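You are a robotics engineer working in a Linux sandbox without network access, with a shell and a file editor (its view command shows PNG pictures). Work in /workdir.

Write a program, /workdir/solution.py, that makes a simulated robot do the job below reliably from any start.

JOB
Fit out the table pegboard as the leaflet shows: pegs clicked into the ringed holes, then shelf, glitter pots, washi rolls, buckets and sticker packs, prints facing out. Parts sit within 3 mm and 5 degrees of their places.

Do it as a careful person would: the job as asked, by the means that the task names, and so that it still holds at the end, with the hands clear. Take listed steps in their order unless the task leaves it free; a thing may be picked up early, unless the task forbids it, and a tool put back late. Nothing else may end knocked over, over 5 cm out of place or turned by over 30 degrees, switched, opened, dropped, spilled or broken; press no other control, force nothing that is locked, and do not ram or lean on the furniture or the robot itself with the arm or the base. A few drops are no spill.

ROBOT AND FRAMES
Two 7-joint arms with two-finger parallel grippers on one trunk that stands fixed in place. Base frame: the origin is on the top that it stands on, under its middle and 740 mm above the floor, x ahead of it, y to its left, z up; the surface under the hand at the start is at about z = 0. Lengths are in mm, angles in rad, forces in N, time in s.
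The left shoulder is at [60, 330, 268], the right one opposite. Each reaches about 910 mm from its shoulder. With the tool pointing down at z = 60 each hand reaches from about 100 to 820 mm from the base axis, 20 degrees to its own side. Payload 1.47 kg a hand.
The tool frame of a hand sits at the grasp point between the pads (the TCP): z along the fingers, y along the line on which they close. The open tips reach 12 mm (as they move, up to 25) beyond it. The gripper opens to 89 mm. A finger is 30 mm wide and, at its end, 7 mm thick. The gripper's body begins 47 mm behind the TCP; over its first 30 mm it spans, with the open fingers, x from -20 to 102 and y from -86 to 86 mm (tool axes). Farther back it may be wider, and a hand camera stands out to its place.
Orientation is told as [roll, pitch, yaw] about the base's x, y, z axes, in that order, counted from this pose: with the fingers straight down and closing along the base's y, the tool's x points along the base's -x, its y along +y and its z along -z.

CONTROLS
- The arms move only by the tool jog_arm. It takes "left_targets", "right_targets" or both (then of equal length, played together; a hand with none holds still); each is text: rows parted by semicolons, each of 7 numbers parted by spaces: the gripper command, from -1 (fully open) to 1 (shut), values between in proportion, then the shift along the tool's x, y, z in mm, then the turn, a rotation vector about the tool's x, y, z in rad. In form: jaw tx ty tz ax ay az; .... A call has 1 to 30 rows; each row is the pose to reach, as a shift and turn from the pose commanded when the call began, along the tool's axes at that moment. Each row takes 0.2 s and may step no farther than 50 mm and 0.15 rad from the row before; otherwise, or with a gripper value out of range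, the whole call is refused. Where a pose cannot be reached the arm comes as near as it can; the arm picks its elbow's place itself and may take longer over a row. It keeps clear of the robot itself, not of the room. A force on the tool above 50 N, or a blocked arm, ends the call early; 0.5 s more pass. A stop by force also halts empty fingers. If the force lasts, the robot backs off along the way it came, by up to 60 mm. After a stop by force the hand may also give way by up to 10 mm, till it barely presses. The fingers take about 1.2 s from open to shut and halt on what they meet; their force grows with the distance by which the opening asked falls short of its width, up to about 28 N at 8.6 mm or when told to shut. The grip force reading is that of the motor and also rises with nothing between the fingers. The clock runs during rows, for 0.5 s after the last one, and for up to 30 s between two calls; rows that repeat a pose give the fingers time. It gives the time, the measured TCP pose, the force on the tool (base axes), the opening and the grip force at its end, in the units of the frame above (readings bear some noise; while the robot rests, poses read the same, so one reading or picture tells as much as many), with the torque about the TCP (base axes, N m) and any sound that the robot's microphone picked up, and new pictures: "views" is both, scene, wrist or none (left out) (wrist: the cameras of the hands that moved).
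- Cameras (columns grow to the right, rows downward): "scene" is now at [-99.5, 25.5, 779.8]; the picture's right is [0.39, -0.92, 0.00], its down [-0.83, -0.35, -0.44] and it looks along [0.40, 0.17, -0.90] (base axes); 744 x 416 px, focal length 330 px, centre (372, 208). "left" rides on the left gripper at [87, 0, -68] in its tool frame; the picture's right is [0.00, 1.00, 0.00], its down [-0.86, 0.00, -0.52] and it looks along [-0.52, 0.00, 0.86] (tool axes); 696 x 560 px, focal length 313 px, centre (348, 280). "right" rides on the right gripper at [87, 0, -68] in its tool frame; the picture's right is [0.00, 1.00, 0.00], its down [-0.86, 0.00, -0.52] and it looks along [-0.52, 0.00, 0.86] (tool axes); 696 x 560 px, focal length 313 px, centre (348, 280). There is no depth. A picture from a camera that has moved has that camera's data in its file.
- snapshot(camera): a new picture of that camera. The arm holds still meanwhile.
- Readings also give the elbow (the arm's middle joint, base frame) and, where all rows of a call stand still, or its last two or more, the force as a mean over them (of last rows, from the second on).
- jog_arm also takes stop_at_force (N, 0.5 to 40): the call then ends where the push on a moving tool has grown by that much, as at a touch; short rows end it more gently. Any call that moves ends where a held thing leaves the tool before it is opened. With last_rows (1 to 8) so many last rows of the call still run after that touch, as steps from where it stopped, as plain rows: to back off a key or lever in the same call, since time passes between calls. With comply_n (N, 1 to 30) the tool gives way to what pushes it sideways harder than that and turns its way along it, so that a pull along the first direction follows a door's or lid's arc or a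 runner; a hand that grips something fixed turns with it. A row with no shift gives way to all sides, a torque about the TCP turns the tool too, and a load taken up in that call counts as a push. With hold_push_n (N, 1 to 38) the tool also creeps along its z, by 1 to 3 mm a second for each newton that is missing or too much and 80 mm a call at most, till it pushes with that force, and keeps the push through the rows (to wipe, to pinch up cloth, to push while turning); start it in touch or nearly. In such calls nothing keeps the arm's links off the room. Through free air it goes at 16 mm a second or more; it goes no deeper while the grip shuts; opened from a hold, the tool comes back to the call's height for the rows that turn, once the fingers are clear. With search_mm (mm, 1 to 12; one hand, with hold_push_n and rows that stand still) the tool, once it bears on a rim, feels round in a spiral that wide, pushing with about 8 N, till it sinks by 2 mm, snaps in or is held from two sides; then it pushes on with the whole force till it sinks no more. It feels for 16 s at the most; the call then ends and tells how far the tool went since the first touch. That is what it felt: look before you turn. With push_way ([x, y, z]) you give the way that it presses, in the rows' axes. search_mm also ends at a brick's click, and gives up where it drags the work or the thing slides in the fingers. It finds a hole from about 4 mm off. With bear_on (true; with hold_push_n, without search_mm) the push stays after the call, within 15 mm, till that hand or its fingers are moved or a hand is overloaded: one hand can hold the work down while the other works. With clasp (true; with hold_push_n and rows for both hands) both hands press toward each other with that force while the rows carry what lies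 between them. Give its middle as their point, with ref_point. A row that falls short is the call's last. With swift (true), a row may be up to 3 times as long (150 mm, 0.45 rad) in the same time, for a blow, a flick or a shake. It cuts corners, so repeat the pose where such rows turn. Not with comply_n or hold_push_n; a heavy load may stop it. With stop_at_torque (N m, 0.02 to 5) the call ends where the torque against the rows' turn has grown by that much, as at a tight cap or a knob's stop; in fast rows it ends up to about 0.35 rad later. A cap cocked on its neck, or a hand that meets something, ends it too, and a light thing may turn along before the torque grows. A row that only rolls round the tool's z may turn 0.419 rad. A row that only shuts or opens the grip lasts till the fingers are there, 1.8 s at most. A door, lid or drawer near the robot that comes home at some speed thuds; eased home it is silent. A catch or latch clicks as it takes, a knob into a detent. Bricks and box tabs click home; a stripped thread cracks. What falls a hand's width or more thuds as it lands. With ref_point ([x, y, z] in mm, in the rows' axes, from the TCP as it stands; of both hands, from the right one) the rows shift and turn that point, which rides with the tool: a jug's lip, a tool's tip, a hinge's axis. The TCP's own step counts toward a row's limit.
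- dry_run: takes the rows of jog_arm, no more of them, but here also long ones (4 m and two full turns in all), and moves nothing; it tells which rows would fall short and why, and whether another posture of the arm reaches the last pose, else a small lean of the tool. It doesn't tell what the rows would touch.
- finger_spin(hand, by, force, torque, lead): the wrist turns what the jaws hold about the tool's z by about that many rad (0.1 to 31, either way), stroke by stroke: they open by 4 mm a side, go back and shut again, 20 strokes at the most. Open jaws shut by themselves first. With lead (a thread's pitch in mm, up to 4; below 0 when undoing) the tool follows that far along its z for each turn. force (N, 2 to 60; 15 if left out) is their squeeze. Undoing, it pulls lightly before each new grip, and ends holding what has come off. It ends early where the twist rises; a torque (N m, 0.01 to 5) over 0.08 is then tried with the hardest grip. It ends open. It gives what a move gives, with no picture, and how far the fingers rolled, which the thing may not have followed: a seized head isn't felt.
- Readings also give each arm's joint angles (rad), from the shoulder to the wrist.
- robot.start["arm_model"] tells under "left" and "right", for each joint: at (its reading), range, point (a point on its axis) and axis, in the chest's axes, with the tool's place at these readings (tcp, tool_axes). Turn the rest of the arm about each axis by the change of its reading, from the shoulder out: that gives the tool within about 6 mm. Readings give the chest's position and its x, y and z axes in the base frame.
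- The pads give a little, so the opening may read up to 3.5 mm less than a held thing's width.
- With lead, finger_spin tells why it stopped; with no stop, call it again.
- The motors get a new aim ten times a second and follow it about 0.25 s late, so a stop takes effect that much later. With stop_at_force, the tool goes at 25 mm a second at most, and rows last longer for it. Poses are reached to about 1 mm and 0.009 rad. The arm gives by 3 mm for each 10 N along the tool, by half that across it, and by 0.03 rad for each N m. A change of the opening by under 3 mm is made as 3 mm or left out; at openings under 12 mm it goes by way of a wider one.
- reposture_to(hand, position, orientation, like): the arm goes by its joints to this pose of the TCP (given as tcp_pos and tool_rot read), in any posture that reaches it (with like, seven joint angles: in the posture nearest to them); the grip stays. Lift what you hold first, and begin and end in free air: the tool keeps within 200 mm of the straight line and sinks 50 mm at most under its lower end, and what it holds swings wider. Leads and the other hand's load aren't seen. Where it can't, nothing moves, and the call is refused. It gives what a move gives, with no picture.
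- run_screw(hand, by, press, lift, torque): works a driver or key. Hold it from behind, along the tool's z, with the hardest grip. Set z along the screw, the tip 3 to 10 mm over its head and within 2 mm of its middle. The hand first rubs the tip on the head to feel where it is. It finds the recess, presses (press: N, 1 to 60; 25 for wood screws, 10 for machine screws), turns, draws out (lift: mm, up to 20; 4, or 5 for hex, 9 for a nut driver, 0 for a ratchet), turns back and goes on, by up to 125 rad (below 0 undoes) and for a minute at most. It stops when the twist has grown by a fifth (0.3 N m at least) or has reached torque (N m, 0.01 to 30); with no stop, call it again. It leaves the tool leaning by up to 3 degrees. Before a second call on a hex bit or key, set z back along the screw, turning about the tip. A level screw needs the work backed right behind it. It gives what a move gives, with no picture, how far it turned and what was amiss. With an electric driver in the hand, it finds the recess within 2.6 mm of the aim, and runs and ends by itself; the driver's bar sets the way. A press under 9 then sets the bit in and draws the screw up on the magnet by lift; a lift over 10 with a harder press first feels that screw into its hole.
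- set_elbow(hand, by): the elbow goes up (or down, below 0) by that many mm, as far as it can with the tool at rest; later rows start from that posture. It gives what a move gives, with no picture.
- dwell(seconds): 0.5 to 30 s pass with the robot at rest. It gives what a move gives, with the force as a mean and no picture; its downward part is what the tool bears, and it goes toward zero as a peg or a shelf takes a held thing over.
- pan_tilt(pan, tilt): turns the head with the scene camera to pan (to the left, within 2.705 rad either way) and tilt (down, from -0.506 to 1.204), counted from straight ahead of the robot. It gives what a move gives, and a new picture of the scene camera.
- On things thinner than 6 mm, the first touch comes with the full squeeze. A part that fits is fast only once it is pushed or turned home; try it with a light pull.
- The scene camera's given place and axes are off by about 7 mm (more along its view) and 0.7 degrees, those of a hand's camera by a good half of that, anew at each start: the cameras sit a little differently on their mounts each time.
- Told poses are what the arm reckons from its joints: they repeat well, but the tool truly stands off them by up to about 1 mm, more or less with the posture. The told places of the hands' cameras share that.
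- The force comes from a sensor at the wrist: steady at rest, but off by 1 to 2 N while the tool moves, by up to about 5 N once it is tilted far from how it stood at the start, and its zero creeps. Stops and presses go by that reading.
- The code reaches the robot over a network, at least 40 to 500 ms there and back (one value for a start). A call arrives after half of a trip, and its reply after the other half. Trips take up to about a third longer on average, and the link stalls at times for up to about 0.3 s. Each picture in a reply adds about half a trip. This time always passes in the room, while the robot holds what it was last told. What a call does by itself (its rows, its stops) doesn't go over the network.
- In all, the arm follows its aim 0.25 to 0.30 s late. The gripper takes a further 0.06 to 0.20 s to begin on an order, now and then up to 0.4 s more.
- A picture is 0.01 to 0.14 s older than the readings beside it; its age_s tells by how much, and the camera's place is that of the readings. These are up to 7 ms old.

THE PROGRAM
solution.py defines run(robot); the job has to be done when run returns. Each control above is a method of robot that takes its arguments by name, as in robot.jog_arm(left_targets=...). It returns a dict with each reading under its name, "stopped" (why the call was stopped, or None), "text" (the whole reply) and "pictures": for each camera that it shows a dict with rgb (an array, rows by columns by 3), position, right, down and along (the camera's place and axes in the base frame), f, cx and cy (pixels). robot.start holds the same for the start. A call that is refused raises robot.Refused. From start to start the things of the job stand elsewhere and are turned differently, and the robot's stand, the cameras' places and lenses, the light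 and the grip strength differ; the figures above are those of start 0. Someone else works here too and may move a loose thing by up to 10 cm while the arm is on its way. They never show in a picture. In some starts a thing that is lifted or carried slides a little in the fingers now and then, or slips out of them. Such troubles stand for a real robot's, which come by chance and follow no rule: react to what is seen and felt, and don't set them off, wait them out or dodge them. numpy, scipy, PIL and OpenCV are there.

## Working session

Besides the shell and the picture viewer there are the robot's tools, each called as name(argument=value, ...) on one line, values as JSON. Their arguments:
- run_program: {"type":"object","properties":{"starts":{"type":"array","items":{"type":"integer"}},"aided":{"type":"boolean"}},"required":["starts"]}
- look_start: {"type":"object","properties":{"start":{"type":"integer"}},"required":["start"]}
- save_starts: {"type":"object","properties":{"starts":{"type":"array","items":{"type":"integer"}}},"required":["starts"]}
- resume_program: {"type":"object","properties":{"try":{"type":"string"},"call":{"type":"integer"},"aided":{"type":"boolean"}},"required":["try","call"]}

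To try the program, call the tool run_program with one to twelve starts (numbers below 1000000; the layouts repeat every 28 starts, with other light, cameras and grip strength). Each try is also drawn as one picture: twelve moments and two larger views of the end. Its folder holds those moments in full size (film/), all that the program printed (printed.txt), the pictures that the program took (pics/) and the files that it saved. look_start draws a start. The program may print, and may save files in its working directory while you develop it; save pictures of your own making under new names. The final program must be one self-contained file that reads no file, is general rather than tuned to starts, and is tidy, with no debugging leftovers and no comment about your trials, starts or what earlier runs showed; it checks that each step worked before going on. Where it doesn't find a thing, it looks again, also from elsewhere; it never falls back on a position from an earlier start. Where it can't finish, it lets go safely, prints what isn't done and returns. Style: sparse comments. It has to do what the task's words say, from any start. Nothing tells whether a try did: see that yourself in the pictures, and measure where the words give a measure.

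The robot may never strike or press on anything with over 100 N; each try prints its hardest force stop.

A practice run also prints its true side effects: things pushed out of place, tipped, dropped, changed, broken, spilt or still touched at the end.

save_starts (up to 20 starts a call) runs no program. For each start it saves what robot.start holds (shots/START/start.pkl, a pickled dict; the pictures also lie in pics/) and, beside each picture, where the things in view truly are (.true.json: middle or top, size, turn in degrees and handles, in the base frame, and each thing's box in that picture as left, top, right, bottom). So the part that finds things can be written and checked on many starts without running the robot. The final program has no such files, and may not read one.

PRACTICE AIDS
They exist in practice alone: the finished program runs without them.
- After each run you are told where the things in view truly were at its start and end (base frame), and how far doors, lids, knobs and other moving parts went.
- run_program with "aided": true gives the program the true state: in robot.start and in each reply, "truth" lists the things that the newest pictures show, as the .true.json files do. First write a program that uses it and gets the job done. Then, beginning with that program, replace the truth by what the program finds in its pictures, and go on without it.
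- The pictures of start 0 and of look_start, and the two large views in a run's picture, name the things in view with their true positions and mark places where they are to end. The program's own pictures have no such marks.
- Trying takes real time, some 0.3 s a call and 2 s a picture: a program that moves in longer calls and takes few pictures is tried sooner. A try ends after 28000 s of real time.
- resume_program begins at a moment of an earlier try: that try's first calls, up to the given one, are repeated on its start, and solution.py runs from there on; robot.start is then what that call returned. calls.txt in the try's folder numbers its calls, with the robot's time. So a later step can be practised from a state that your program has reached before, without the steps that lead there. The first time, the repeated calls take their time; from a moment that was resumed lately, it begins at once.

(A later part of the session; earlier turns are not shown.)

```bash
cd /workdir && cat parts/10_geom.py parts/20_arm.py parts/30_rig.py
```

```text
"""Fits out the table pegboard: pegs, shelf, glitter pots, washi rolls, buckets and sticker packs."""
import itertools
import warnings
from collections import namedtuple
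from functools import partial

import cv2
import numpy as np
from scipy.optimize import least_squares
from scipy.spatial.transform import Rotation

HANDS = ("left", "right")
OTHER = {"left": "right", "right": "left"}
SIDE = {"left": 1.0, "right": -1.0}
X, Y, Z = np.eye(3)
DEG = np.pi / 180
norm = np.linalg.norm


class Trouble(Exception):
    """A step did not work; it may be tried again."""


class Refusal(Trouble):
    pass


# ---------------------------------------------------------------- poses (4 x 4, mm)

def unit(v):
    return np.asarray(v, float) / (norm(v, axis=-1, keepdims=True) + 1e-12)


def heading(angle):
    return np.array([np.cos(angle), np.sin(angle), 0.0])


def shift(v):
    T = np.eye(4)
    T[:3, 3] = v
    return T


def turn(rotvec):
    T = np.eye(4)
    T[:3, :3] = cv2.Rodrigues(np.array(rotvec, float))[0]
    return T


def frame(origin, z, x):
    z = unit(z)
    x = unit(x - z * np.dot(x, z))
    T = shift(origin)
    T[:3, :3] = np.stack([x, np.cross(z, x), z], 1)
    return T


def inv(T):
    out = np.eye(4)
    out[:3, :3] = T[:3, :3].T
    out[:3, 3] = -T[:3, :3].T @ T[:3, 3]
    return out


def apply(T, points):
    return np.asarray(points, float) @ np.swapaxes(T[..., :3, :3], -1, -2) + (T[..., None, :3, 3] if T.ndim > 2 else T[:3, 3])


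def rotvec_of(T):
    return Rotation.from_matrix(T[..., :3, :3]).as_rotvec()


def angle_between(a, b):
    return float(np.arccos(np.clip(np.dot(unit(a), unit(b)), -1, 1)))


def gap(A, B):
    return float(norm(A[:3, 3] - B[:3, 3])), float(norm(rotvec_of(inv(A) @ B)))


def blend(A, B, s):
    T = A @ turn(rotvec_of(inv(A) @ B) * s)
    T[:3, 3] = A[:3, 3] * (1 - s) + B[:3, 3] * s
    return T


def line(poses, step=12.0, twist=0.08):
    out = [poses[0]]
    for A, B in zip(poses, poses[1:]):
        d, a = gap(A, B)
        n = max(1, int(np.ceil(max(d / step, a / twist))))
        out += [blend(A, B, (i + 1) / n) for i in range(n)]
    return np.array(out)


def wrap(angle, period=2 * np.pi):
    return (angle + period / 2) % period - period / 2


# ---------------------------------------------------------------- arm model

SHOULDER = {h: np.array([60.0, 330.0 * SIDE[h], 268.0]) for h in HANDS}
JOINT_SIGN = {"left": np.array([-1.0, 1, -1, 1, -1, 1, -1]), "right": np.ones(7)}
JOINT_LOW = np.array([-3.054, -2.024, -3.054, -0.052, -3.054, -1.0, -3.054])
JOINT_HIGH = np.array([3.054, 2.059, 3.054, 2.96, 3.054, 3.106, 3.054])
UPPER_ARM, FOREARM, WRIST = np.array([[52.5, 0, 293.0], [-77.5, 0, 342.5], [-76.0, 0, 246.8]])
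FLANGE = np.diag([-1.0, -1.0, 1.0])
FULL_OPEN = 89.0
FINGERTIP = 25.0

UPPER_BALLS = np.array([[0, 0, 90, 62], [0, 0, 170, 60], [20, 0, 235, 66], [52.5, 0, 293, 82]], float)
KEEP_OUT = np.array([[52.5 * f, 0, 293 * f, 124] for f in np.linspace(0, 1, 6)])
FORE_BALLS = np.array([[-55, 0, 65, 64], [-77.5, 0, 135, 54], [-77.5, 0, 190, 54], [-77.5, 0, 245, 62],
                       [-77.5, 0, 295, 68], [-77.5, 0, 342.5, 70]], float)
WRIST_BALLS = np.array([[-38, 0, 0, 52], [-76, 0, 0, 52], [-76, 0, 45, 52], [-76, 0, 80, 48]], float)


def about(axis, angle):
    angle = np.asarray(angle, float)
    i, j = (axis + 1) % 3, (axis + 2) % 3
    R = np.zeros(angle.shape + (3, 3))
    R[..., axis, axis] = 1
    R[..., i, i] = R[..., j, j] = np.cos(angle)
    R[..., j, i] = np.sin(angle)
    R[..., i, j] = -np.sin(angle)
    return R


def links(hand, q):
    """Frames of the upper arm, forearm, wrist and tool."""
    q = np.asarray(q, float) * JOINT_SIGN[hand]
    F = np.zeros((4,) + q.shape[:-1] + (4, 4))
    F[..., 3, 3] = 1
    R, P = F[..., :3, :3], F[..., :3, 3]
    R[0] = about(2, q[..., 0]) @ about(1, q[..., 1]) @ about(2, q[..., 2])
    R[1] = R[0] @ about(1, q[..., 3])
    R[2] = R[1] @ about(2, q[..., 4]) @ about(1, q[..., 5])
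    R[3] = R[2] @ about(2, q[..., 6]) @ FLANGE
    P[0] = SHOULDER[hand]
    for i, link in enumerate((UPPER_ARM, FOREARM, WRIST)):
        P[i + 1] = P[i] + R[i] @ link
    return F


def jacobian(hand, Q):
    F = links(hand, Q)
    R, P = F[..., :3, :3], F[..., :3, 3]
    second = about(2, Q[:, 0] * JOINT_SIGN[hand][0])[:, :, 1]
    axes = np.stack([second * 0 + Z, second, R[0, :, :, 2], R[0, :, :, 1], R[1, :, :, 2], R[2, :, :, 1], R[2, :, :, 2]], 1)
    axes = axes * JOINT_SIGN[hand][:, None]
    lever = P[3][:, None] - np.swapaxes(P[[0, 0, 0, 1, 2, 2, 3]], 0, 1)
    return np.swapaxes(np.concatenate([np.cross(axes, lever) / 1000, axes], 2), 1, 2), F[3]


def unlike(hand, a, b):
    """About the angle by which two postures differ; joints that stand in line may make up for each other."""
    return norm((links(hand, a) - links(hand, b))[:3, ..., :3, :3], axis=(-1, -2)).max(0) / np.sqrt(2)


def joint_room(Q):
    return np.minimum(Q - JOINT_LOW, JOINT_HIGH - Q).min(-1)


def postures(hand, T, count=60):
    """Joint angles that reach T, sampled over the last joint."""
    q7 = np.linspace(JOINT_LOW[6], JOINT_HIGH[6], count)
    R6 = T[:3, :3] @ FLANGE @ about(2, -q7)
    reach = T[:3, 3] - R6 @ WRIST - SHOULDER[hand]
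    a, b = norm(UPPER_ARM), norm(FOREARM)
    bend = ((reach ** 2).sum(1) - a * a - b * b) / (2 * a * b)
    q4 = np.arccos(np.clip(bend, -1, 1)) + np.arcsin(UPPER_ARM[0] / a) - np.arcsin(FOREARM[0] / b)
    in4 = about(1, -q4) @ UPPER_ARM + FOREARM
    in6 = np.einsum("nji,nj->ni", R6, reach)
    sine = -in6[:, 1] / in4[:, 0]
    ok = (abs(bend) < 0.96) & (abs(sine) < 1)
    q7, R6, q4, in4, in6, sine = (v[ok] for v in (q7, R6, q4, in4, in6, sine))
    found = []
    for q5 in (np.arcsin(sine), wrap(np.pi - np.arcsin(sine))):
        q6 = wrap(np.arctan2(in4[:, 0] * np.cos(q5), in4[:, 2]) - np.arctan2(in6[:, 0], in6[:, 2]))
        R = R6 @ about(1, -q6) @ about(2, -q5) @ about(1, -q4)
        for s in (1, -1):
            found.append(np.stack([np.arctan2(s * R[:, 1, 2], s * R[:, 0, 2]), s * np.arccos(np.clip(R[:, 2, 2], -1, 1)),
                                   np.arctan2(s * R[:, 2, 1], -s * R[:, 2, 0]), q4, q5, q6, q7], 1))
    Q = np.vstack(found) * JOINT_SIGN[hand]
    return Q[joint_room(Q) > 0.1]


def follow(hand, Q, path):
    """Postures along a tool path when the joints move least, from each of Q, and how far each gets."""
    Q, track, good = np.array(Q, float), [], []
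    least = np.minimum(joint_room(Q) - 0.01, 0.06)
    for goal in path:
        ok = True
        for _ in range(2):
            J, T = jacobian(hand, Q)
            error = np.hstack([(goal[:3, 3] - T[:, :3, 3]) / 1000, rotvec_of(goal[:3, :3] @ np.swapaxes(T[:, :3, :3], 1, 2))])
            Jt = np.swapaxes(J, 1, 2)
            step = (Jt @ np.linalg.solve(J @ Jt + 1e-6 * np.eye(6), error[..., None]))[..., 0]
            Q = Q + np.clip(step, -0.5, 0.5)
            ok = ok & (abs(step).max(1) < 0.4)
        good.append(ok & (joint_room(Q) > least) & (norm(error[:, :3], axis=1) < 0.004) & (Q[:, 3] > 0.6))
        track.append(Q)
    return np.stack(track, 1), np.logical_and.accumulate(np.stack(good, 1), 1)


def hand_balls(opening):
    """The gripper as balls (x, y, z, radius) in the tool frame."""
    tip = np.interp(opening, [40, 58, 75, 89], [FINGERTIP, 22, 17.5, 12])
    half = opening / 2
    knuckle = np.array([np.interp(opening, [0, 22, 58, 89], v) for v in ([43, 53, 67, 78], [-45, -50, -57, -67])])
    pivot = np.array([half + 9, tip - 45])
    balls = []
    for s in (1, -1):
        balls += [(x, s * (half + 3.5), tip - d, 3.5) for x in (-12, -6, 0, 6, 12) for d in (3, 9)]
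        balls += [(x, s * (half + 6.5), tip - d, 6.5) for x in (-9, 0, 9) for d in (17, 26, 35)]
        for f in (0, 0.35, 0.7, 1):
            y, z = pivot + (knuckle - pivot) * f
            balls += [(x, s * y, z, 9) for x in (-6, 6)]
        balls += [(x, s * y, -56, 10) for x in (-12, 7, 25) for y in (14, 42)]
        balls += [(6, s * 24, -78, 31), (2, s * 17, -110, 38), (0, s * 13, -140, 39)]
        balls += [(-50, s * 7, z, 14) for z in (-89, -108)]
    balls += [(92, 0, -78, 21), (70, 0, -92, 9), (55, 0, -102, 9)]
    return np.array(balls, float)


def placed(T, balls):
    centres = apply(T, balls[:, :3])
    return np.concatenate([centres, np.broadcast_to(balls[:, 3:], centres.shape[:-1] + (1,))], -1)


def arm_balls(F):
    return [placed(T, balls) for T, balls in zip(F, (UPPER_BALLS, FORE_BALLS, WRIST_BALLS))]


def ball_gap(a, b):
    return (norm(a[..., :, None, :3] - b[..., None, :, :3], axis=-1) - a[..., :, None, 3] - b[..., None, :, 3]).min((-1, -2))


def box(T, size):
    return T, np.array(size, float) / 2, False


def drum(T, diameter, height):
    return T, np.array([diameter, diameter, height], float) / 2, True


def clearance(balls, solids):
    """Least distance from a set of balls (or each of several sets) to boxes and drums."""
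    least = np.full(balls.shape[:-2], 200.0)
    low, high = (balls[..., :3] - balls[..., 3:]).reshape(-1, 3).min(0), (balls[..., :3] + balls[..., 3:]).reshape(-1, 3).max(0)
    for T, half, is_round in solids:
        extent = abs(T[:3, :3]) @ half + 60
        if (T[:3, 3] - extent > high).any() or (T[:3, 3] + extent < low).any():
            continue
        local = (balls[..., :3] - T[:3, 3]) @ T[:3, :3]
        a, b, c = local[..., 0], local[..., 1], abs(local[..., 2]) - half[2]
        if is_round:
            a = b = np.sqrt(a * a + b * b) - half[0]
            outside = np.maximum(a, 0) ** 2 + np.maximum(c, 0) ** 2
        else:
            a, b = abs(a) - half[0], abs(b) - half[1]
            outside = np.maximum(a, 0) ** 2 + np.maximum(b, 0) ** 2 + np.maximum(c, 0) ** 2
        distance = np.sqrt(outside) + np.minimum(np.maximum(np.maximum(a, b), c), 0)
        least = np.minimum(least, (distance - balls[..., 3]).min(-1))
    return least


# ---------------------------------------------------------------- moving

LEVEL_TOOL = np.diag([-1.0, 1.0, -1.0])
COLUMN = {h: drum(shift(SHOULDER[h] * (1, 1, 0) + 165 * Z), 128, 330) for h in HANDS}
TRUNK = [drum(shift(150 * Z), 96, 300), box(shift((-85, 0, 530)), (230, 90, 660))]
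TABLE = box(shift(-100 * Z), (4000, 4000, 200))
CLUTTER = box(shift(-50 * Z), (4000, 4000, 200))
PARK = {h: np.array([1.3 * SIDE[h], -0.15, 0, 1.55, 0, 1.7, 0]) * JOINT_SIGN[h] for h in HANDS}
JOINT_COST = np.array([1.0, 1.2, 0.9, 0.8, 0.6, 0.7, 0.35])
JOINT_SPREAD = np.array([1.0, 0.8, 1.0, 0.8, 1.2, 1.0, 1.2])
JOINT_RANGE = np.maximum(JOINT_LOW + 0.12, [-9, -9, -9, 0.75, -9, -9, -9]), JOINT_HIGH - 0.12
ROOM, STRIDE, TWIST = 20.0, 36.0, 0.12
NO_LOAD = np.zeros((0, 4))
HAND_BULK = np.array([[0, 0, -10, 25], [0, 0, -90, 55], [92, 0, -78, 30], [0, 0, -170, 60], [0, 0, -247, 70]], float)
Move = namedtuple("Move", "cost hand index path first last")


class Rig:
    """The robot together with a model of the room; plans and makes moves that keep clear."""

    def __init__(self, robot):
        self.robot = robot
        self.now = robot.start
        self.solids = {"floors": [TABLE]}
        self.asked = dict.fromkeys(HANDS, FULL_OPEN)
        self.load = dict.fromkeys(HANDS, NO_LOAD)
        self.random = np.random.default_rng(0)
        self.clicks = 0

    def call(self, control, **arguments):
        try:
            reply = getattr(self.robot, control)(**arguments)
        except self.robot.Refused as refusal:
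            raise Refusal(f"{control} was refused: {refusal}") from None
        self.now = {**self.now, **reply}
        self.clicks += "heard: snap" in reply.get("text", "")
        return reply

    def tool(self, hand):
        T = shift(self.now[hand + "_tcp_pos"])
        T[:3, :3] = Rotation.from_euler("xyz", self.now[hand + "_tool_rot"]).as_matrix() @ LEVEL_TOOL
        return T

    def joints(self, hand):
        return np.array(self.now[hand + "_joint angles"])

    def opening(self, hand):
        return self.now[hand + "_opening"]

    def force(self, hand):
        return np.array(self.now[hand + "_contact_force"])

    def room(self, ignore=()):
        return [solid for name, group in self.solids.items() if name not in ignore for solid in group]

    def tool_balls(self, hand):
        return np.vstack([hand_balls(self.opening(hand)), self.load[hand]])

    def body(self, hand, q=None, balls=None):
        F = links(hand, self.joints(hand) if q is None else q)
        return np.vstack(arm_balls(F) + [placed(F[3], self.tool_balls(hand) if balls is None else balls)])

    def barred(self, hand, q=None, balls=None):
        """The room that an arm denies the other: the controller keeps a wide berth of the upper arm."""
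        q = self.joints(hand) if q is None else q
        return np.vstack([self.body(hand, q, balls), placed(links(hand, q)[0], KEEP_OUT)])

    def hand_room(self, poses, balls, ignore=()):
        """Clearance of the hand at each pose; it may come close to what things stand on."""
        balls = placed(np.asarray(poses), balls)
        room = clearance(balls, self.room((*ignore, "floors")) + TRUNK + list(COLUMN.values()))
        return np.where(clearance(balls, self.solids["floors"]) > 0.4, room, -1)

    def arm_room(self, hand, Q, balls, other=None):
        """Clearance of the links from the room, and of the whole arm from the rest of the robot."""
        F = links(hand, Q)
        upper, fore, wrist = arm_balls(F)
        tool = placed(F[3], balls)
        lower = np.concatenate([fore[..., 2:, :], wrist], -2)
        whole = np.concatenate([upper[..., 1:, :], fore, wrist], -2)
        least = np.minimum(clearance(whole, self.room() + TRUNK + [COLUMN[OTHER[hand]]]), clearance(fore, [CLUTTER]))
        least = np.minimum(least, clearance(lower, [COLUMN[hand]]) + 12)
        least = np.minimum(least, ball_gap(np.concatenate([wrist, tool[..., ::2, :]], -2), upper) + 5)
        least = np.minimum(least, ball_gap(tool[..., ::2, :], fore[..., :4, :]) + 10)
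        other = self.barred(OTHER[hand]) if other is None else other
        mine = np.concatenate([whole, tool], -2)
        flat = mine.reshape(-1, 4)
        near = ((other[:, :3] > flat[:, :3].min(0) - 240) & (other[:, :3] < flat[:, :3].max(0) + 240)).all(1)
        if near.any():
            least = np.minimum(least, ball_gap(mine, other[near]) - 5)
        return least

    @staticmethod
    def strain(hand, Q, near):
        """How awkward each posture is, and how far from the posture near."""
        J = jacobian(hand, Q)[0]
        nimble = np.sqrt(np.maximum(np.linalg.eigvalsh(J @ np.swapaxes(J, 1, 2))[:, 0], 0))
        elbow = links(hand, Q)[1][:, 2, 3]
        return (0.35 * abs(Q - near) @ JOINT_COST + 6 * np.maximum(0.45 - joint_room(Q), 0) + 30 * np.maximum(0.08 - nimble, 0)
                + np.maximum(480 - elbow, 0) / 120 + 0.6 * np.maximum(abs(Q[:, [0, 2, 4]]) - 1.7, 0).sum(1))

    def posture(self, hand, path, balls, near, other=None):
        """(cost, first posture, last posture) of the best way for the arm to take the tool along a path."""
        path = line(path, 30, 0.12)
        Q = postures(hand, path[-1])
        if not len(Q):
            return None
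        cost = self.strain(hand, Q, near)
        order = np.argsort(cost)[:40]
        room = self.arm_room(hand, Q[order], balls, other)
        order, room = order[room > 5], room[room > 5]
        if not len(order):
            return None
        cost = cost[order] + np.maximum(30 - room, 0) / 20
        best = np.argsort(cost)[:8]
        tracks, ok = follow(hand, Q[order[best]], path[::-1])
        for track, c in zip(tracks[ok[:, -1]], cost[best][ok[:, -1]]):
            if self.arm_room(hand, track, balls, other).min() > 5:
                return c + 6 * max(0.3 - joint_room(track).min(), 0), track[-1], track[0]
        return None

    def rate(self, hand, paths, balls, margin, ignore=(), near=None, costs=0.0, other=None):
        """For each tool path what its tightness costs, and a guess of its whole cost; infinite where it won't do."""
        near = self.joints(hand) if near is None else near
        reach = norm(paths[..., :3, 3] - 247 * paths[..., :3, 2] - SHOULDER[hand], axis=-1)
        index = np.flatnonzero(((reach < 730) & (reach > 140)).all(1))
        tight, guess = np.full((2, len(paths)), np.inf)
        if len(index):
            room = self.hand_room(paths[index], balls, ignore).min(1)
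            if other is not None:
                room[ball_gap(placed(paths[index, 0], HAND_BULK), other) < 0] = -1
            tight[index] = np.where(room > margin, np.maximum(margin + 11 - room, 0) / 6 + np.maximum(3 - room, 0), np.inf)
        tight += costs
        for n in np.argsort(tight + np.maximum(reach.max(1) - 520, 0) / 100)[:min(70, np.isfinite(tight).sum())]:
            Q = postures(hand, paths[n, len(paths[n]) // 2], 30)
            if len(Q):
                guess[n] = tight[n] + self.strain(hand, Q, near).min()
        return tight, guess

    def choose(self, hand, paths, balls, margin, ignore=(), near=None, costs=0.0, other=None, tries=5):
        """The best of several tool paths: clear of the room and easy on the arm."""
        paths, near = np.asarray(paths), self.joints(hand) if near is None else near
        other = self.barred(OTHER[hand]) if other is None else other
        tight, guess = self.rate(hand, paths, balls, margin, ignore, near, costs, other)
        best, failures = None, 0
        for n in np.argsort(guess)[:np.isfinite(guess).sum()]:
            if failures > tries or best and guess[n] > best.cost - 0.15:
                break
            found = self.hand_room(line(paths[n]), balls, ignore).min() > margin and self.posture(hand, paths[n], balls, near, other)
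            if not found:
                failures += 1
            elif best is None or tight[n] + found[0] < best.cost:
                best = Move(tight[n] + found[0], hand, n, paths[n], *found[1:])
        return best

    def can_follow(self, hand, path, balls=None):
        track, ok = follow(hand, self.joints(hand)[None], line([self.tool(hand)] + list(path), 20))
        return bool(ok[0, -1]) and self.arm_room(hand, track[0], self.tool_balls(hand) if balls is None else balls).min() > 0

    def route(self, hand, goal):
        """A short clear way through joint space, in small steps: two trees grow from its ends till they meet."""
        start, balls, other = self.joints(hand), self.tool_balls(hand), self.barred(OTHER[hand])
        solids = self.room() + TRUNK + list(COLUMN.values())
        ends = links(hand, np.array([start, goal]))[3]
        rearmost = min(ends[:, 0, 3].min() - 20, 150) if len(self.load[hand]) else -1000

        def room(Q):
            T = links(hand, Q)[3]
            least = np.minimum(clearance(placed(T, balls), solids), self.arm_room(hand, Q, balls, other) + 10)
            return np.where(T[:, 0, 3] < rearmost, -50, least)

        at_ends = np.minimum(room(np.array([start, goal])), ROOM) - 2

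        def reach(a, b):
            """The last clear posture on the line from a to b."""
            Q = np.linspace(a, b, int(abs(a - b) @ JOINT_COST / 0.05) + 2)
            need = np.minimum(ROOM, np.minimum(at_ends[0] + 25 * abs(Q - start) @ JOINT_COST, at_ends[1] + 25 * abs(Q - goal) @ JOINT_COST))
            for first in range(1, len(Q), 16):
                clear = room(Q[first:first + 16]) >= need[first:first + 16]
                if not clear.all():
                    return Q[max(first + np.argmin(clear) - 3, 0)]
            return b

        def grow(tree, target):
            branch = tree[np.argmin(norm((np.array([branch[-1] for branch in tree]) - target) * JOINT_COST, axis=1))]
            tree.append(branch + [reach(branch[-1], target)])
            return tree[-1][-1]

        trees = [[[start]], [[goal]]]
        for tree, T in zip(trees, ends):
            for way in (Z, -T[:3, 2], Z - X, -X):
                track, ok = follow(hand, tree[0], [shift(unit(way) * d) @ T for d in range(25, 175, 25)])
                for q in track[ok][1::2]:
                    grow(tree, q)
        for n in range(400):
            target = start + (goal - start) * self.random.random() + self.random.normal(0, min(0.2 + n / 60, 1.1), 7) * JOINT_SPREAD
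            node = grow(trees[n % 2], np.clip(target, *JOINT_RANGE)) if n else start
            if grow(trees[1 - n % 2], node) is node:
                break
        else:
            raise Trouble("no clear way for the arm")
        way = (trees[0][-1] if n else [start]) + trees[1][-1][::-1]
        for _ in range(40 * (len(way) > 2)):
            marks = np.r_[0, np.cumsum(norm(np.diff(way, axis=0) * JOINT_COST, axis=1))]
            cut = np.sort(np.clip(self.random.uniform(-0.2, 1.2, 2), 0, 1)) * marks[-1]
            a, b = np.array([np.interp(cut, marks, joint) for joint in np.transpose(way)]).T
            if norm((a - b) * JOINT_COST) < cut[1] - cut[0] - 0.05 and reach(a, b) is b:
                way = [q for q, m in zip(way, marks) if m < cut[0]] + [a, b] + [q for q, m in zip(way, marks) if m > cut[1]]
        return np.vstack([self.steps(hand, a, b) for a, b in zip(way, way[1:]) if abs(a - b).max() > 1e-6] or [goal[None]])

    @staticmethod
    def steps(hand, a, b):
        T = links(hand, np.linspace(a, b, 13))[3]
        distance, angle = np.max([gap(A, B) for A, B in zip(T, T[1:])], 0) * 12
        return np.linspace(a, b, int(max(distance / STRIDE, angle / TWIST, abs(a - b).max() / 0.16)) + 2)[1:]

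    def swing_elbow(self, hand, q):
        T = links(hand, q)[3]
        with warnings.catch_warnings():
            warnings.simplefilter("ignore")
            orientation = Rotation.from_matrix(T[:3, :3] @ LEVEL_TOOL).as_euler("xyz")
        self.call("reposture_to", hand=hand, position=T[:3, 3].tolist(), orientation=orientation.tolist(), like=q.tolist())

    def travel(self, hand, goal, end=None):
        """To the posture goal. The tool goes by rows; where the elbow strays from the plan it is set right."""
        balls, way, troubles = self.tool_balls(hand), self.route(hand, goal), 0
        while len(way):
            path = links(hand, way)[3]
            track, ok = (v[0] for v in follow(hand, self.joints(hand)[None], path))
            stray = unlike(hand, track, way)
            ok &= (stray < 0.55) & (self.arm_room(hand, track, balls) > np.minimum(self.arm_room(hand, way, balls) - 4, 8))
            count = len(way) if ok.all() else int(np.argmin(ok))
            arrives = count == len(way) and stray[-1] < 0.25
            if count and not arrives:
                space = clearance(placed(path[:count], balls), self.room())
                count = int(np.argmax(np.minimum(space, 90) + 200 * stray[:count])) + 1
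            if count == len(way) and end is not None:
                path[-1] = end
            if count:
                self.jog(hand, path[:count], step=STRIDE + 5, rest=2 * arrives)
                self.expect(hand, path[count - 1])
            if arrives:
                break
            try:
                self.swing_elbow(hand, way[max(count - 1, 0)])
                self.expect(hand, path[max(count - 1, 0)])
                astray = unlike(hand, self.joints(hand), way[max(count - 1, 0)]) > 0.3
            except Refusal:
                astray = True
            troubles += astray
            if troubles > 3:
                raise Trouble(f"the {hand} arm does not take the posture")
            way = self.route(hand, goal) if astray else way[max(count, 1):]

    def expect(self, hand, T):
        if not self.now["stopped"] and gap(self.tool(hand), T)[0] > 4:
            self.jog(hand, [T], step=15, rest=1)
        distance, angle = gap(self.tool(hand), T)
        if self.now["stopped"] or distance > 6 or angle > 0.06:
            raise Trouble(f"the {hand} arm did not get through ({self.now['stopped']})")

    def parked(self, hand):
        return unlike(hand, self.joints(hand), PARK[hand]) < 0.35

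    def park(self, hand):
        if not self.parked(hand):
            self.travel(hand, np.r_[PARK[hand][:6], np.clip(self.joints(hand)[6], -2.2, 2.2)])

    def make_way(self, hand):
        """Parks the other arm, and this one first if it blocks that."""
        try:
            self.park(OTHER[hand])
        except Trouble:
            self.park(hand)
            self.park(OTHER[hand])

    def jog(self, hand, path=(), opening=None, step=25.0, rest=0, **options):
        """Take the tool along straight lines through the poses of path, then rest for some rows."""
        if opening is not None:
            self.asked[hand] = float(np.clip(opening, 0, FULL_OPEN))
        jaw = 1 - 2 * self.asked[hand] / FULL_OPEN
        base = self.tool(hand)
        poses = list(line([base] + list(path), step, TWIST + 0.02)[1:])
        if poses and step > 20:
            poses.insert(-1, blend(([base] + poses)[-2], poses[-1], 0.75))
        poses += (poses[-1:] or [base]) * max(rest, 0 if poses else 1)
        while poses:
            part, poses = [inv(base) @ T for T in poses[:30]], poses[30:]
            rows = ";".join(" ".join(f"{v:.4f}" for v in (jaw, *T[:3, 3], *rotvec_of(T))) for T in part)
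            self.call("jog_arm", **{hand + "_targets": rows}, **options)
            if self.now["stopped"]:
                break
            base = base @ part[-1]
        return self.now["stopped"]

    def come_to_rest(self):
        for _ in range(4):
            before = [self.tool(hand) for hand in HANDS]
            self.call("dwell", seconds=0.5)
            if all(d < 0.25 and a < 0.0025 for d, a in map(gap, before, map(self.tool, HANDS))):
                break
```

```bash
cd /workdir && cat parts/40_shapes.py parts/45_kinds.py
```

```text
# ---------------------------------------------------------------- shapes

def ring_of(count):
    angles = (np.arange(count) + 0.5) * 2 * np.pi / count
    return np.stack([np.cos(angles), np.sin(angles), 0 * angles], 1)


def columns(*parts):
    parts = [np.atleast_2d(np.array(p, float)) for p in parts]
    return np.hstack([np.broadcast_to(p, (max(map(len, parts)), p.shape[1])) for p in parts])


def rim(centre, radius, count, face=Z, wall=True):
    """Edge samples (point, tangent, the normals on either side) of a level circle."""
    out = ring_of(count)
    return columns(centre + radius * out, np.cross(Z, out), face, out if wall else face)


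def edge(a, b, one, other, count):
    a, b = np.array(a, float), np.array(b, float)
    return columns(a + (b - a) * ((np.arange(count) + 0.5) / count)[:, None], unit(b - a), one, other)


def cuboid(size, centre=(0, 0, 0), spacing=8.0):
    half, axes, rows = np.array(size, float) / 2, np.eye(3), []
    for i, s, t in itertools.product(range(3), (1, -1), (1, -1)):
        one, other = s * axes[i - 1], t * axes[i - 2]
        middle = centre + (one + other) * half
        rows.append(edge(middle - axes[i] * half, middle + axes[i] * half, one, other, int(size[i] / spacing + 0.5)))
    return np.vstack(rows)


def tube(centre, heights, radii):
    """Flank samples (point on the axis, axis, radius, slope) of an upright cylinder or cone."""
    heights, radii = np.array(heights, float), np.broadcast_to(radii, len(heights))
    slope = (radii[-1] - radii[0]) / (heights[-1] - heights[0])
    return columns(centre + heights[:, None] * Z, Z, radii[:, None], slope)


def wall(height, radius, count):
    return columns(height * Z + radius * ring_of(count), ring_of(count))


def moved(T, rows):
    rows = rows.reshape(len(rows), -1, 3) @ T[:3, :3].T
    rows[:, 0] += T[:3, 3]
    return rows.reshape(len(rows), -1)


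class Shape:
    """How a kind of thing looks and how much room it takes, in its own frame."""

    def __init__(self, edges, patches, solids=(), tubes=(), rests=(), spacing=6.0, sure=0.5):
        self.edges = np.vstack(edges)
        self.rests, self.spacing, self.sure = rests, spacing, sure
        self.tubes = np.vstack([np.zeros((0, 8)), *tubes])
        self.patches = patches
        self.solids = list(solids)

    def outline(self, eyes):
        """Points and tangents of the outline as seen from each eye, and which of them face it."""
        eyes = eyes[:, None]
        point, tangent, one, other = np.split(self.edges, 4, 1)
        sight = unit(eyes - point)
        facing = [np.maximum((sight * one).sum(2), (sight * other).sum(2)) > 0.08]
        points, tangents = [np.broadcast_to(point, sight.shape)], [np.broadcast_to(tangent, sight.shape)]
        centre, axis, radius, slope = np.split(self.tubes, [3, 6, 7], 1)
        along = ((eyes - centre) * axis).sum(2, keepdims=True)
        across = eyes - centre - along * axis
        cosine = (radius + slope * along) / (norm(across, axis=2, keepdims=True) + 1e-9)
        for s in (1, -1):
            out = cosine * unit(across) + s * np.sqrt(np.clip(1 - cosine ** 2, 0, 1)) * np.cross(axis, unit(across))
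            points.append(centre + radius * out)
            tangents.append(axis + slope * out)
            facing.append(abs(cosine[..., 0]) < 0.8)
        return np.concatenate(points, 1), np.concatenate(tangents, 1), np.concatenate(facing, 1)

    def at(self, pose):
        return [(pose @ T, half, is_round) for T, half, is_round in self.solids]

    def balls(self):
        rows = []
        for T, half, is_round in self.solids:
            radius = np.clip(half.min(), 5, 15)
            inner = np.maximum(half - radius, 0)
            grid = np.array(list(itertools.product(*(np.linspace(-h, h, int(np.ceil(h / radius)) + 1) for h in inner))))
            if is_round:
                grid[:, :2] *= np.minimum(1, inner[0] / (norm(grid[:, :2], axis=1, keepdims=True) + 1e-9))
            rows.append(columns(apply(T, grid), radius * 1.2))
        return np.vstack(rows)


# The board's frame sits on its face at the middle hole of the lowest row: x into it, y left, z up.
PITCH, LOWEST_ROW = 70.0, 100.0
RINGED = [(0, 0), (1, 0), (2, 0), (4, 1), (6, 1), (0, 2), (2, 2), (4, 3), (6, 3)]
OUT_OF_BOARD = frame((0, 0, 0), -X, Z)


def hole(column, row):
    return np.array([0.0, (3 - column) * PITCH, row * PITCH])


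def board_shape():
    edges, patches = [], {"teal": [], "dark": [], "yellow": [], "white": []}
    for place in itertools.product(range(7), range(4)):
        T = shift(hole(*place)) @ OUT_OF_BOARD
        edges.append(moved(T, rim(0 * Z, 11.2 if place in RINGED else 6.15, 12, wall=False)))
        if place in RINGED:
            patches["teal"].append(moved(T, columns(8.7 * ring_of(4), Z)))
        else:
            patches["dark"].append(moved(T, columns(0 * Z, Z)))
        patches["yellow" if place[1] % 2 else "white"].append(moved(T, columns(26 * ring_of(4), Z)))
    solids = [box(shift((150, 0, 77.5)), (303, 526, 357))] + [box(shift((14, s * 252, -94)), (150, 34, 13)) for s in (1, -1)]
    return Shape(edges, {name: np.vstack(rows) for name, rows in patches.items()}, solids)


HOLES = np.array([hole(*place) for place in itertools.product(range(7), range(4))])
BOARD = board_shape()
BOARD_AFAR = Shape([BOARD.edges], {"dark": columns(HOLES, -X),
                                   "yellow": BOARD.patches["yellow"], "white": BOARD.patches["white"],
                                   **{f"{name} end {s}": columns([(0, s * y, z) for y in ys for z in (55, 85, 195, 225)], -X)
                                      for name, ys in (("yellow", (190, 230)), ("other", (256,))) for s in (1, -1)}})
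BACK_WALL = box(shift((460, 0, 400)), (600, 4000, 2000))
LEAFLET = box(shift((-72, -525, -100)) @ turn(Y * 30 * DEG) @ shift((100, 0, 165)), (204, 470, 350))
CLOTHES = box(shift((-330, -900, -100)), (520, 860, 110))



Grasp = namedtuple("Grasp", "pose width gape cost")
DOWN = frame((0, 0, 0), -Z, X)
ON_SIDE, OVER = turn(Y * np.pi / 2), turn(X * np.pi)


def spins(count):
    return np.array([turn(Z * 2 * np.pi * k / count) for k in range(count)])


ROUND = np.vstack([spins(24), OVER @ spins(24)])


def grasps(points, tilts, bite, width, gape, cost=0.0, turns=(0, 180), axes=np.eye(4)):
    """The tool comes down the z of axes, tilted about the line on which it closes; its tips pass each point by bite."""
    tip = np.interp(width, [40, 58, 75], [FINGERTIP, 22, 17.5])
    return [Grasp(shift(p) @ axes @ turn(Z * a * DEG) @ turn(Y * t * DEG) @ DOWN @ shift((bite - tip) * Z), width, gape, cost)
            for p, t, a in itertools.product(points, tilts, turns)]


def both(*values):
    return [s * v for v in values for s in ((1, -1) if v else (1,))]


def resting(height, pose=np.eye(4), yaws=1, period=360):
    return [turn(Z * k * period / yaws * DEG) @ shift(height * Z) @ pose for k in range(yaws)]


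class Kind(Shape):
    """A shape that can be handled: its grasps, its like poses, the ways it can rest and its way onto the board."""

    def __init__(self, edges, patches, solids, tubes=(), rests=(), spacing=6.0, sure=0.6, stands=None, lean=np.eye(4), **handling):
        super().__init__(edges, patches, solids, tubes, rests, spacing, sure)
        self.stands, self.lean = stands or rests, lean
        self.load = self.balls()
        self.grasps, self.twins, self.falls, self.entry, self.lift = (handling[key] for key in ("grasps", "twins", "falls", "entry", "lift"))

    def aligned(self, pose, to):
        """Of the poses in which the thing looks the same, the one that is turned least from to."""
        pose = max(pose @ self.twins, key=lambda T: np.trace(T[:3, :3].T @ to[:3, :3]))
        return frame(pose[:3, 3], pose[:3, 2], to[:3, 0]) if self.twins is ROUND else pose


def points_on(xs, ys, zs, normal):
    return columns(np.array(list(itertools.product(xs, ys, zs)), float), normal)


def rectangle(length, width, height, count):
    corners = [(a * length / 2, b * width / 2, height) for a, b in ((1, 1), (-1, 1), (-1, -1), (1, -1))]
    return np.vstack([edge(corners[i - 1], corners[i], Z, Z, count) for i in range(4)])


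def handle(count):
    angles = np.linspace(0.2, np.pi - 0.2, count)
    centres = np.stack([28 * np.cos(angles), 0 * angles, 10 + 36.5 * np.sin(angles)], 1)
    return columns(centres, unit(np.stack([-28 * np.sin(angles), 0 * angles, 36.5 * np.cos(angles)], 1)), 1.5, 0)


def tray(edges, wood, insert):
    border = [(x, y) for x in both(1) for y in both(0, 0.4, 0.8)] + [(x, y) for y in both(1) for x in both(0, 0.4, 0.8)]
    inner, outer = (columns([(*np.where(np.abs(p) == 1, TRAY_INSIDE + d, TRAY_INSIDE) * p, z) for p in border], Z) for d, z in ((-9, 6), (14, 0)))
    rims = [box(shift((x, 0, 6)), (5, 260, 13.5)) for x in both(137.5)] + [box(shift((0, y, 6)), (280, 5, 13.5)) for y in both(127.5)]
    return Shape([rectangle(*TRAY_INSIDE * 2, 12.5, 16), rectangle(279, 259, 12.5, 8), *edges], {"dim": inner, "light": outer, "wood": wood},
                 rims + [insert], rests=resting(0, yaws=48), spacing=16, sure=0.6)


TRAY_FLOOR, BLOCK_TOP, TRAY_INSIDE = 6.0, 24.0, np.array([135.5, 125.5])
BLOCK, RACK = shift((60, 45, 0)), shift((95, 0, TRAY_FLOOR)) @ turn(Z * np.pi / 2)
SOCKETS = [BLOCK @ shift((x, y, 48.5)) for x in (-45, 0, 45) for y in (-45, 0, 45)]
PEG_TRAY = tray([moved(BLOCK, rectangle(120, 120, BLOCK_TOP, 14))], moved(BLOCK, points_on(both(22, 55), both(22, 55), [BLOCK_TOP], Z)),
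                box(BLOCK @ shift(15 * Z), (120, 120, 19)))
RACK_TRAY = tray([moved(RACK @ shift(y * Y), rectangle(200, 8.5, 16, 10)[np.r_[10:20, 30:40]]) for y in both(7.75)],
                 moved(RACK, points_on(np.linspace(-94, 94, 11), both(7.75), [16], Z)), box(RACK @ shift(8 * Z), (200, 25, 17)))

PEG = Kind(
    [rim(s * 42.3 * Z, 5.5, 14, s * Z) for s in (1, -1)],
    {"own": np.vstack([wall(h, 6, 6) for h in (-36, -18, 0, 18, 36)])},
    [drum(np.eye(4), 12, 85)], [tube(0 * Z, np.linspace(-38, 38, 12), 6)],
    grasps=[g for tilts, cost in (([25], 0), ([12, 35], 0.3), ([-15, -25], 1.0)) for g in grasps([22.5 * Z], tilts, 17, 12, 28, cost, [0])]
    + grasps([12 * Z], [-66], -1.5, 12, 28, 3, [0]) + grasps([12 * Z], [-78], 1.5, 12, 28, 3, [0]),
    twins=ROUND, rests=[], spacing=5, sure=0.6, falls=resting(6, ON_SIDE, 24, 180) + resting(42.5),
    stands=resting(6, ON_SIDE, 4, 180) + resting(42.5), entry=[(-52, 0, 0)], lift=95)
PRESSES = [g for tilt in (0, *both(12, 22)) for g in grasps([42.5 * Z], [tilt], 0, 0, 0, abs(tilt) / 15, [0])]

POT = Kind(
    [rim(s * 22 * Z, 15, 22, s * Z) for s in (1, -1)],
    {"own": np.vstack([columns(s * 22 * Z + 9 * ring_of(5), s * Z) for s in (1, -1)] + [wall(h, 15, 8) for h in (-11, 11)]),
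     "other": np.vstack([columns(36 * ring_of(8), s * Z) for s in (1, -1)])},
    [drum(np.eye(4), 30, 44)], [tube(0 * Z, np.linspace(-18, 18, 7), 15)],
    grasps=grasps([9 * Z], both(35), 10, 30, 43, 0, [0]) + grasps([9 * Z], both(22, 50), 10, 30, 43, 0.3, [0])
    + grasps([8 * Z], both(62), 6, 30, 43, 2, [0]),
    twins=ROUND, rests=resting(22), falls=resting(15, ON_SIDE, 18, 180),
    entry=[(-25, 0, 40), (0, 0, 12)], lift=60)

ROLL = Kind(
    [rim(s * 7.5 * Z, r, n, s * Z, r > 20) for s in (1, -1) for r, n in ((22, 24), (16.3, 16), (14.5, 16))],
    {"own": np.vstack([columns(s * 7.5 * Z + 19.3 * ring_of(10), s * Z) for s in (1, -1)] + [wall(0, 22, 10)]),
     "core": np.vstack([columns(s * 7.5 * Z + 15.4 * ring_of(12), s * Z) for s in (1, -1)]),
     "other": np.vstack([columns(34 * ring_of(8), s * Z) for s in (1, -1)])},
    [drum(np.eye(4), 44, 15)], [tube(0 * Z, (-3, 3), 22)],
    grasps=[g for tilts, bite, cost in (([0], 4.5, 0), (both(12), 3, 0.1), (both(24), 0.5, 0.8), ([-55], 8, 3))
            for g in grasps([0 * Z], tilts, bite, 44, 56, cost, [0])] + grasps([7 * X, -7 * X], [0], 4.5, 44, 56, 0.8, [0]),
    twins=ROUND, rests=resting(7.5), spacing=3.5, falls=resting(22, ON_SIDE, 12, 180),
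    entry=[(-54, 0, 8.5), (0, 0, 6)], lift=55)

BUCKET = Kind(
    [rim(10 * Z, 25.5, 28, wall=False), rim(-48 * Z, 20, 16, -Z)],
    {"own": np.vstack([wall(h, r, 10) for h, r in ((-32, 21.5), (-15, 23), (2, 24.7))] + [columns(10 * Z + 24.8 * ring_of(10), Z)]),
     "dark": columns(10 * Z + 18 * ring_of(8), Z)},
    [drum(shift(-19 * Z), 51, 58), box(shift(29 * Z), (59, 5, 38))], [tube(0 * Z, np.linspace(-42, 4, 8), np.linspace(20.5, 25, 8)), handle(15)],
    grasps=[g for a in (0, *both(15, 30, 45, 67), 90) for t in both(*((45, 56, 68) if abs(a) < 50 else (68,)))
            for g in grasps([-(2 + 15 / np.sin(abs(t) * DEG)) * Z], [t], 11, 49.5, 70, abs(a) / 40 + abs(abs(t) - 56) / 40, [90 + a])],
    twins=spins(2), rests=resting(48), spacing=4, sure=0.55, stands=resting(48, yaws=6, period=180),
    falls=resting(24.4, turn(Y * 84.5 * DEG) @ turn(Z * np.pi / 2), 24),
    entry=[(-50, 0, 14), (0, 0, 12)], lift=60)

PACK = Kind(
    [cuboid((62, 4, 95), spacing=6)] + [moved(shift((0, s * 2, 33)) @ turn(-X * s * np.pi / 2), rim(0 * Z, 8.5, 12, wall=False)) for s in (1, -1)],
    {"own": np.vstack([points_on(both(16, 27), [2 * s], (42, 34, 26), s * Y) for s in (1, -1)]
                      + [points_on(both(28.5), [2 * s], (10, -10), s * Y) for s in (1, -1)]),
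     "vivid": points_on((0, *both(18.6)), [-2], (2.6, -16), -Y)},
    [box(np.eye(4), (62, 4, 95))],
    grasps=[g for tilts, bite, cost in (([0], 7, 0), (both(12), 5, 0.3), (both(22), 3, 0.8))
            for g in grasps([(x, 0, 39.5) for x in both(27)], tilts, bite, 4, 16, cost)]
    + [g for s in (1, -1) for g in grasps([-8 * Z], [0], 1.4, 62, 74, 3, both(90), turn(X * s * np.pi / 2))],
    twins=spins(1), rests=[], sure=0.55, stands=resting(47.5, yaws=4), falls=[T for s in (1, -1) for T in resting(2, turn(X * s * np.pi / 2), 30)],
    lean=shift(41.5 * Z) @ turn(X * 12.5 * DEG) @ shift(-41.5 * Z), entry=[(-58, 0, 2.5), (0, 0, 2.5)], lift=45)

SHELF = Kind(
    [cuboid((190, 54, 15), (0, 0, 4))] + [rim((x, 0, 11.5), 16, 20, wall=False) for x in (-60, 0, 60)],
    {"own": np.vstack([points_on(both(30, 86), (-19, 0, 19), [11.5], Z), points_on((-60, 0, 60), both(22), [11.5], Z),
                       points_on(both(0, 30, 60), (-19, 0, 19), [-3.5], -Z)] + [points_on(both(20, 55, 85), [27 * s], [4], s * Y) for s in (1, -1)]),
     "other": np.vstack([points_on(xs, ys, [4], s * Z) for xs, ys in ((both(0, 70), both(44)), (both(112), both(12))) for s in (1, -1)])},
    [box(shift(4 * Z), (190, 54, 15))] + [box(shift((x, 0, -7.5)), (10, 54, 8)) for x in both(83)],
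    grasps=grasps([(x, 0, 4) for x in both(42)], [0, *both(18, 34)], 4.5, 54, 70)
    + grasps([(x, 0, 4) for x in both(42)], [0, *both(12)], 3, 54, 70, 2, axes=OVER)
    + [g._replace(cost=abs(t) / 50 + abs(x) / 60) for x in (0, *both(30)) for t in (0, *both(18, 36, 52))
       for g in grasps([(x, 16, 4)], [t], 11, 15, 34, axes=turn(-X * np.pi / 2))],
    twins=spins(2), rests=resting(11.5, yaws=18, period=180), spacing=10, sure=0.67, stands=resting(11.5, yaws=6, period=180),
    falls=resting(11.5, OVER, 18, 180) + resting(27, turn(X * np.pi / 2), 36),
    entry=[(-60, 0, 18), (0, 0, 12)], lift=60)
```

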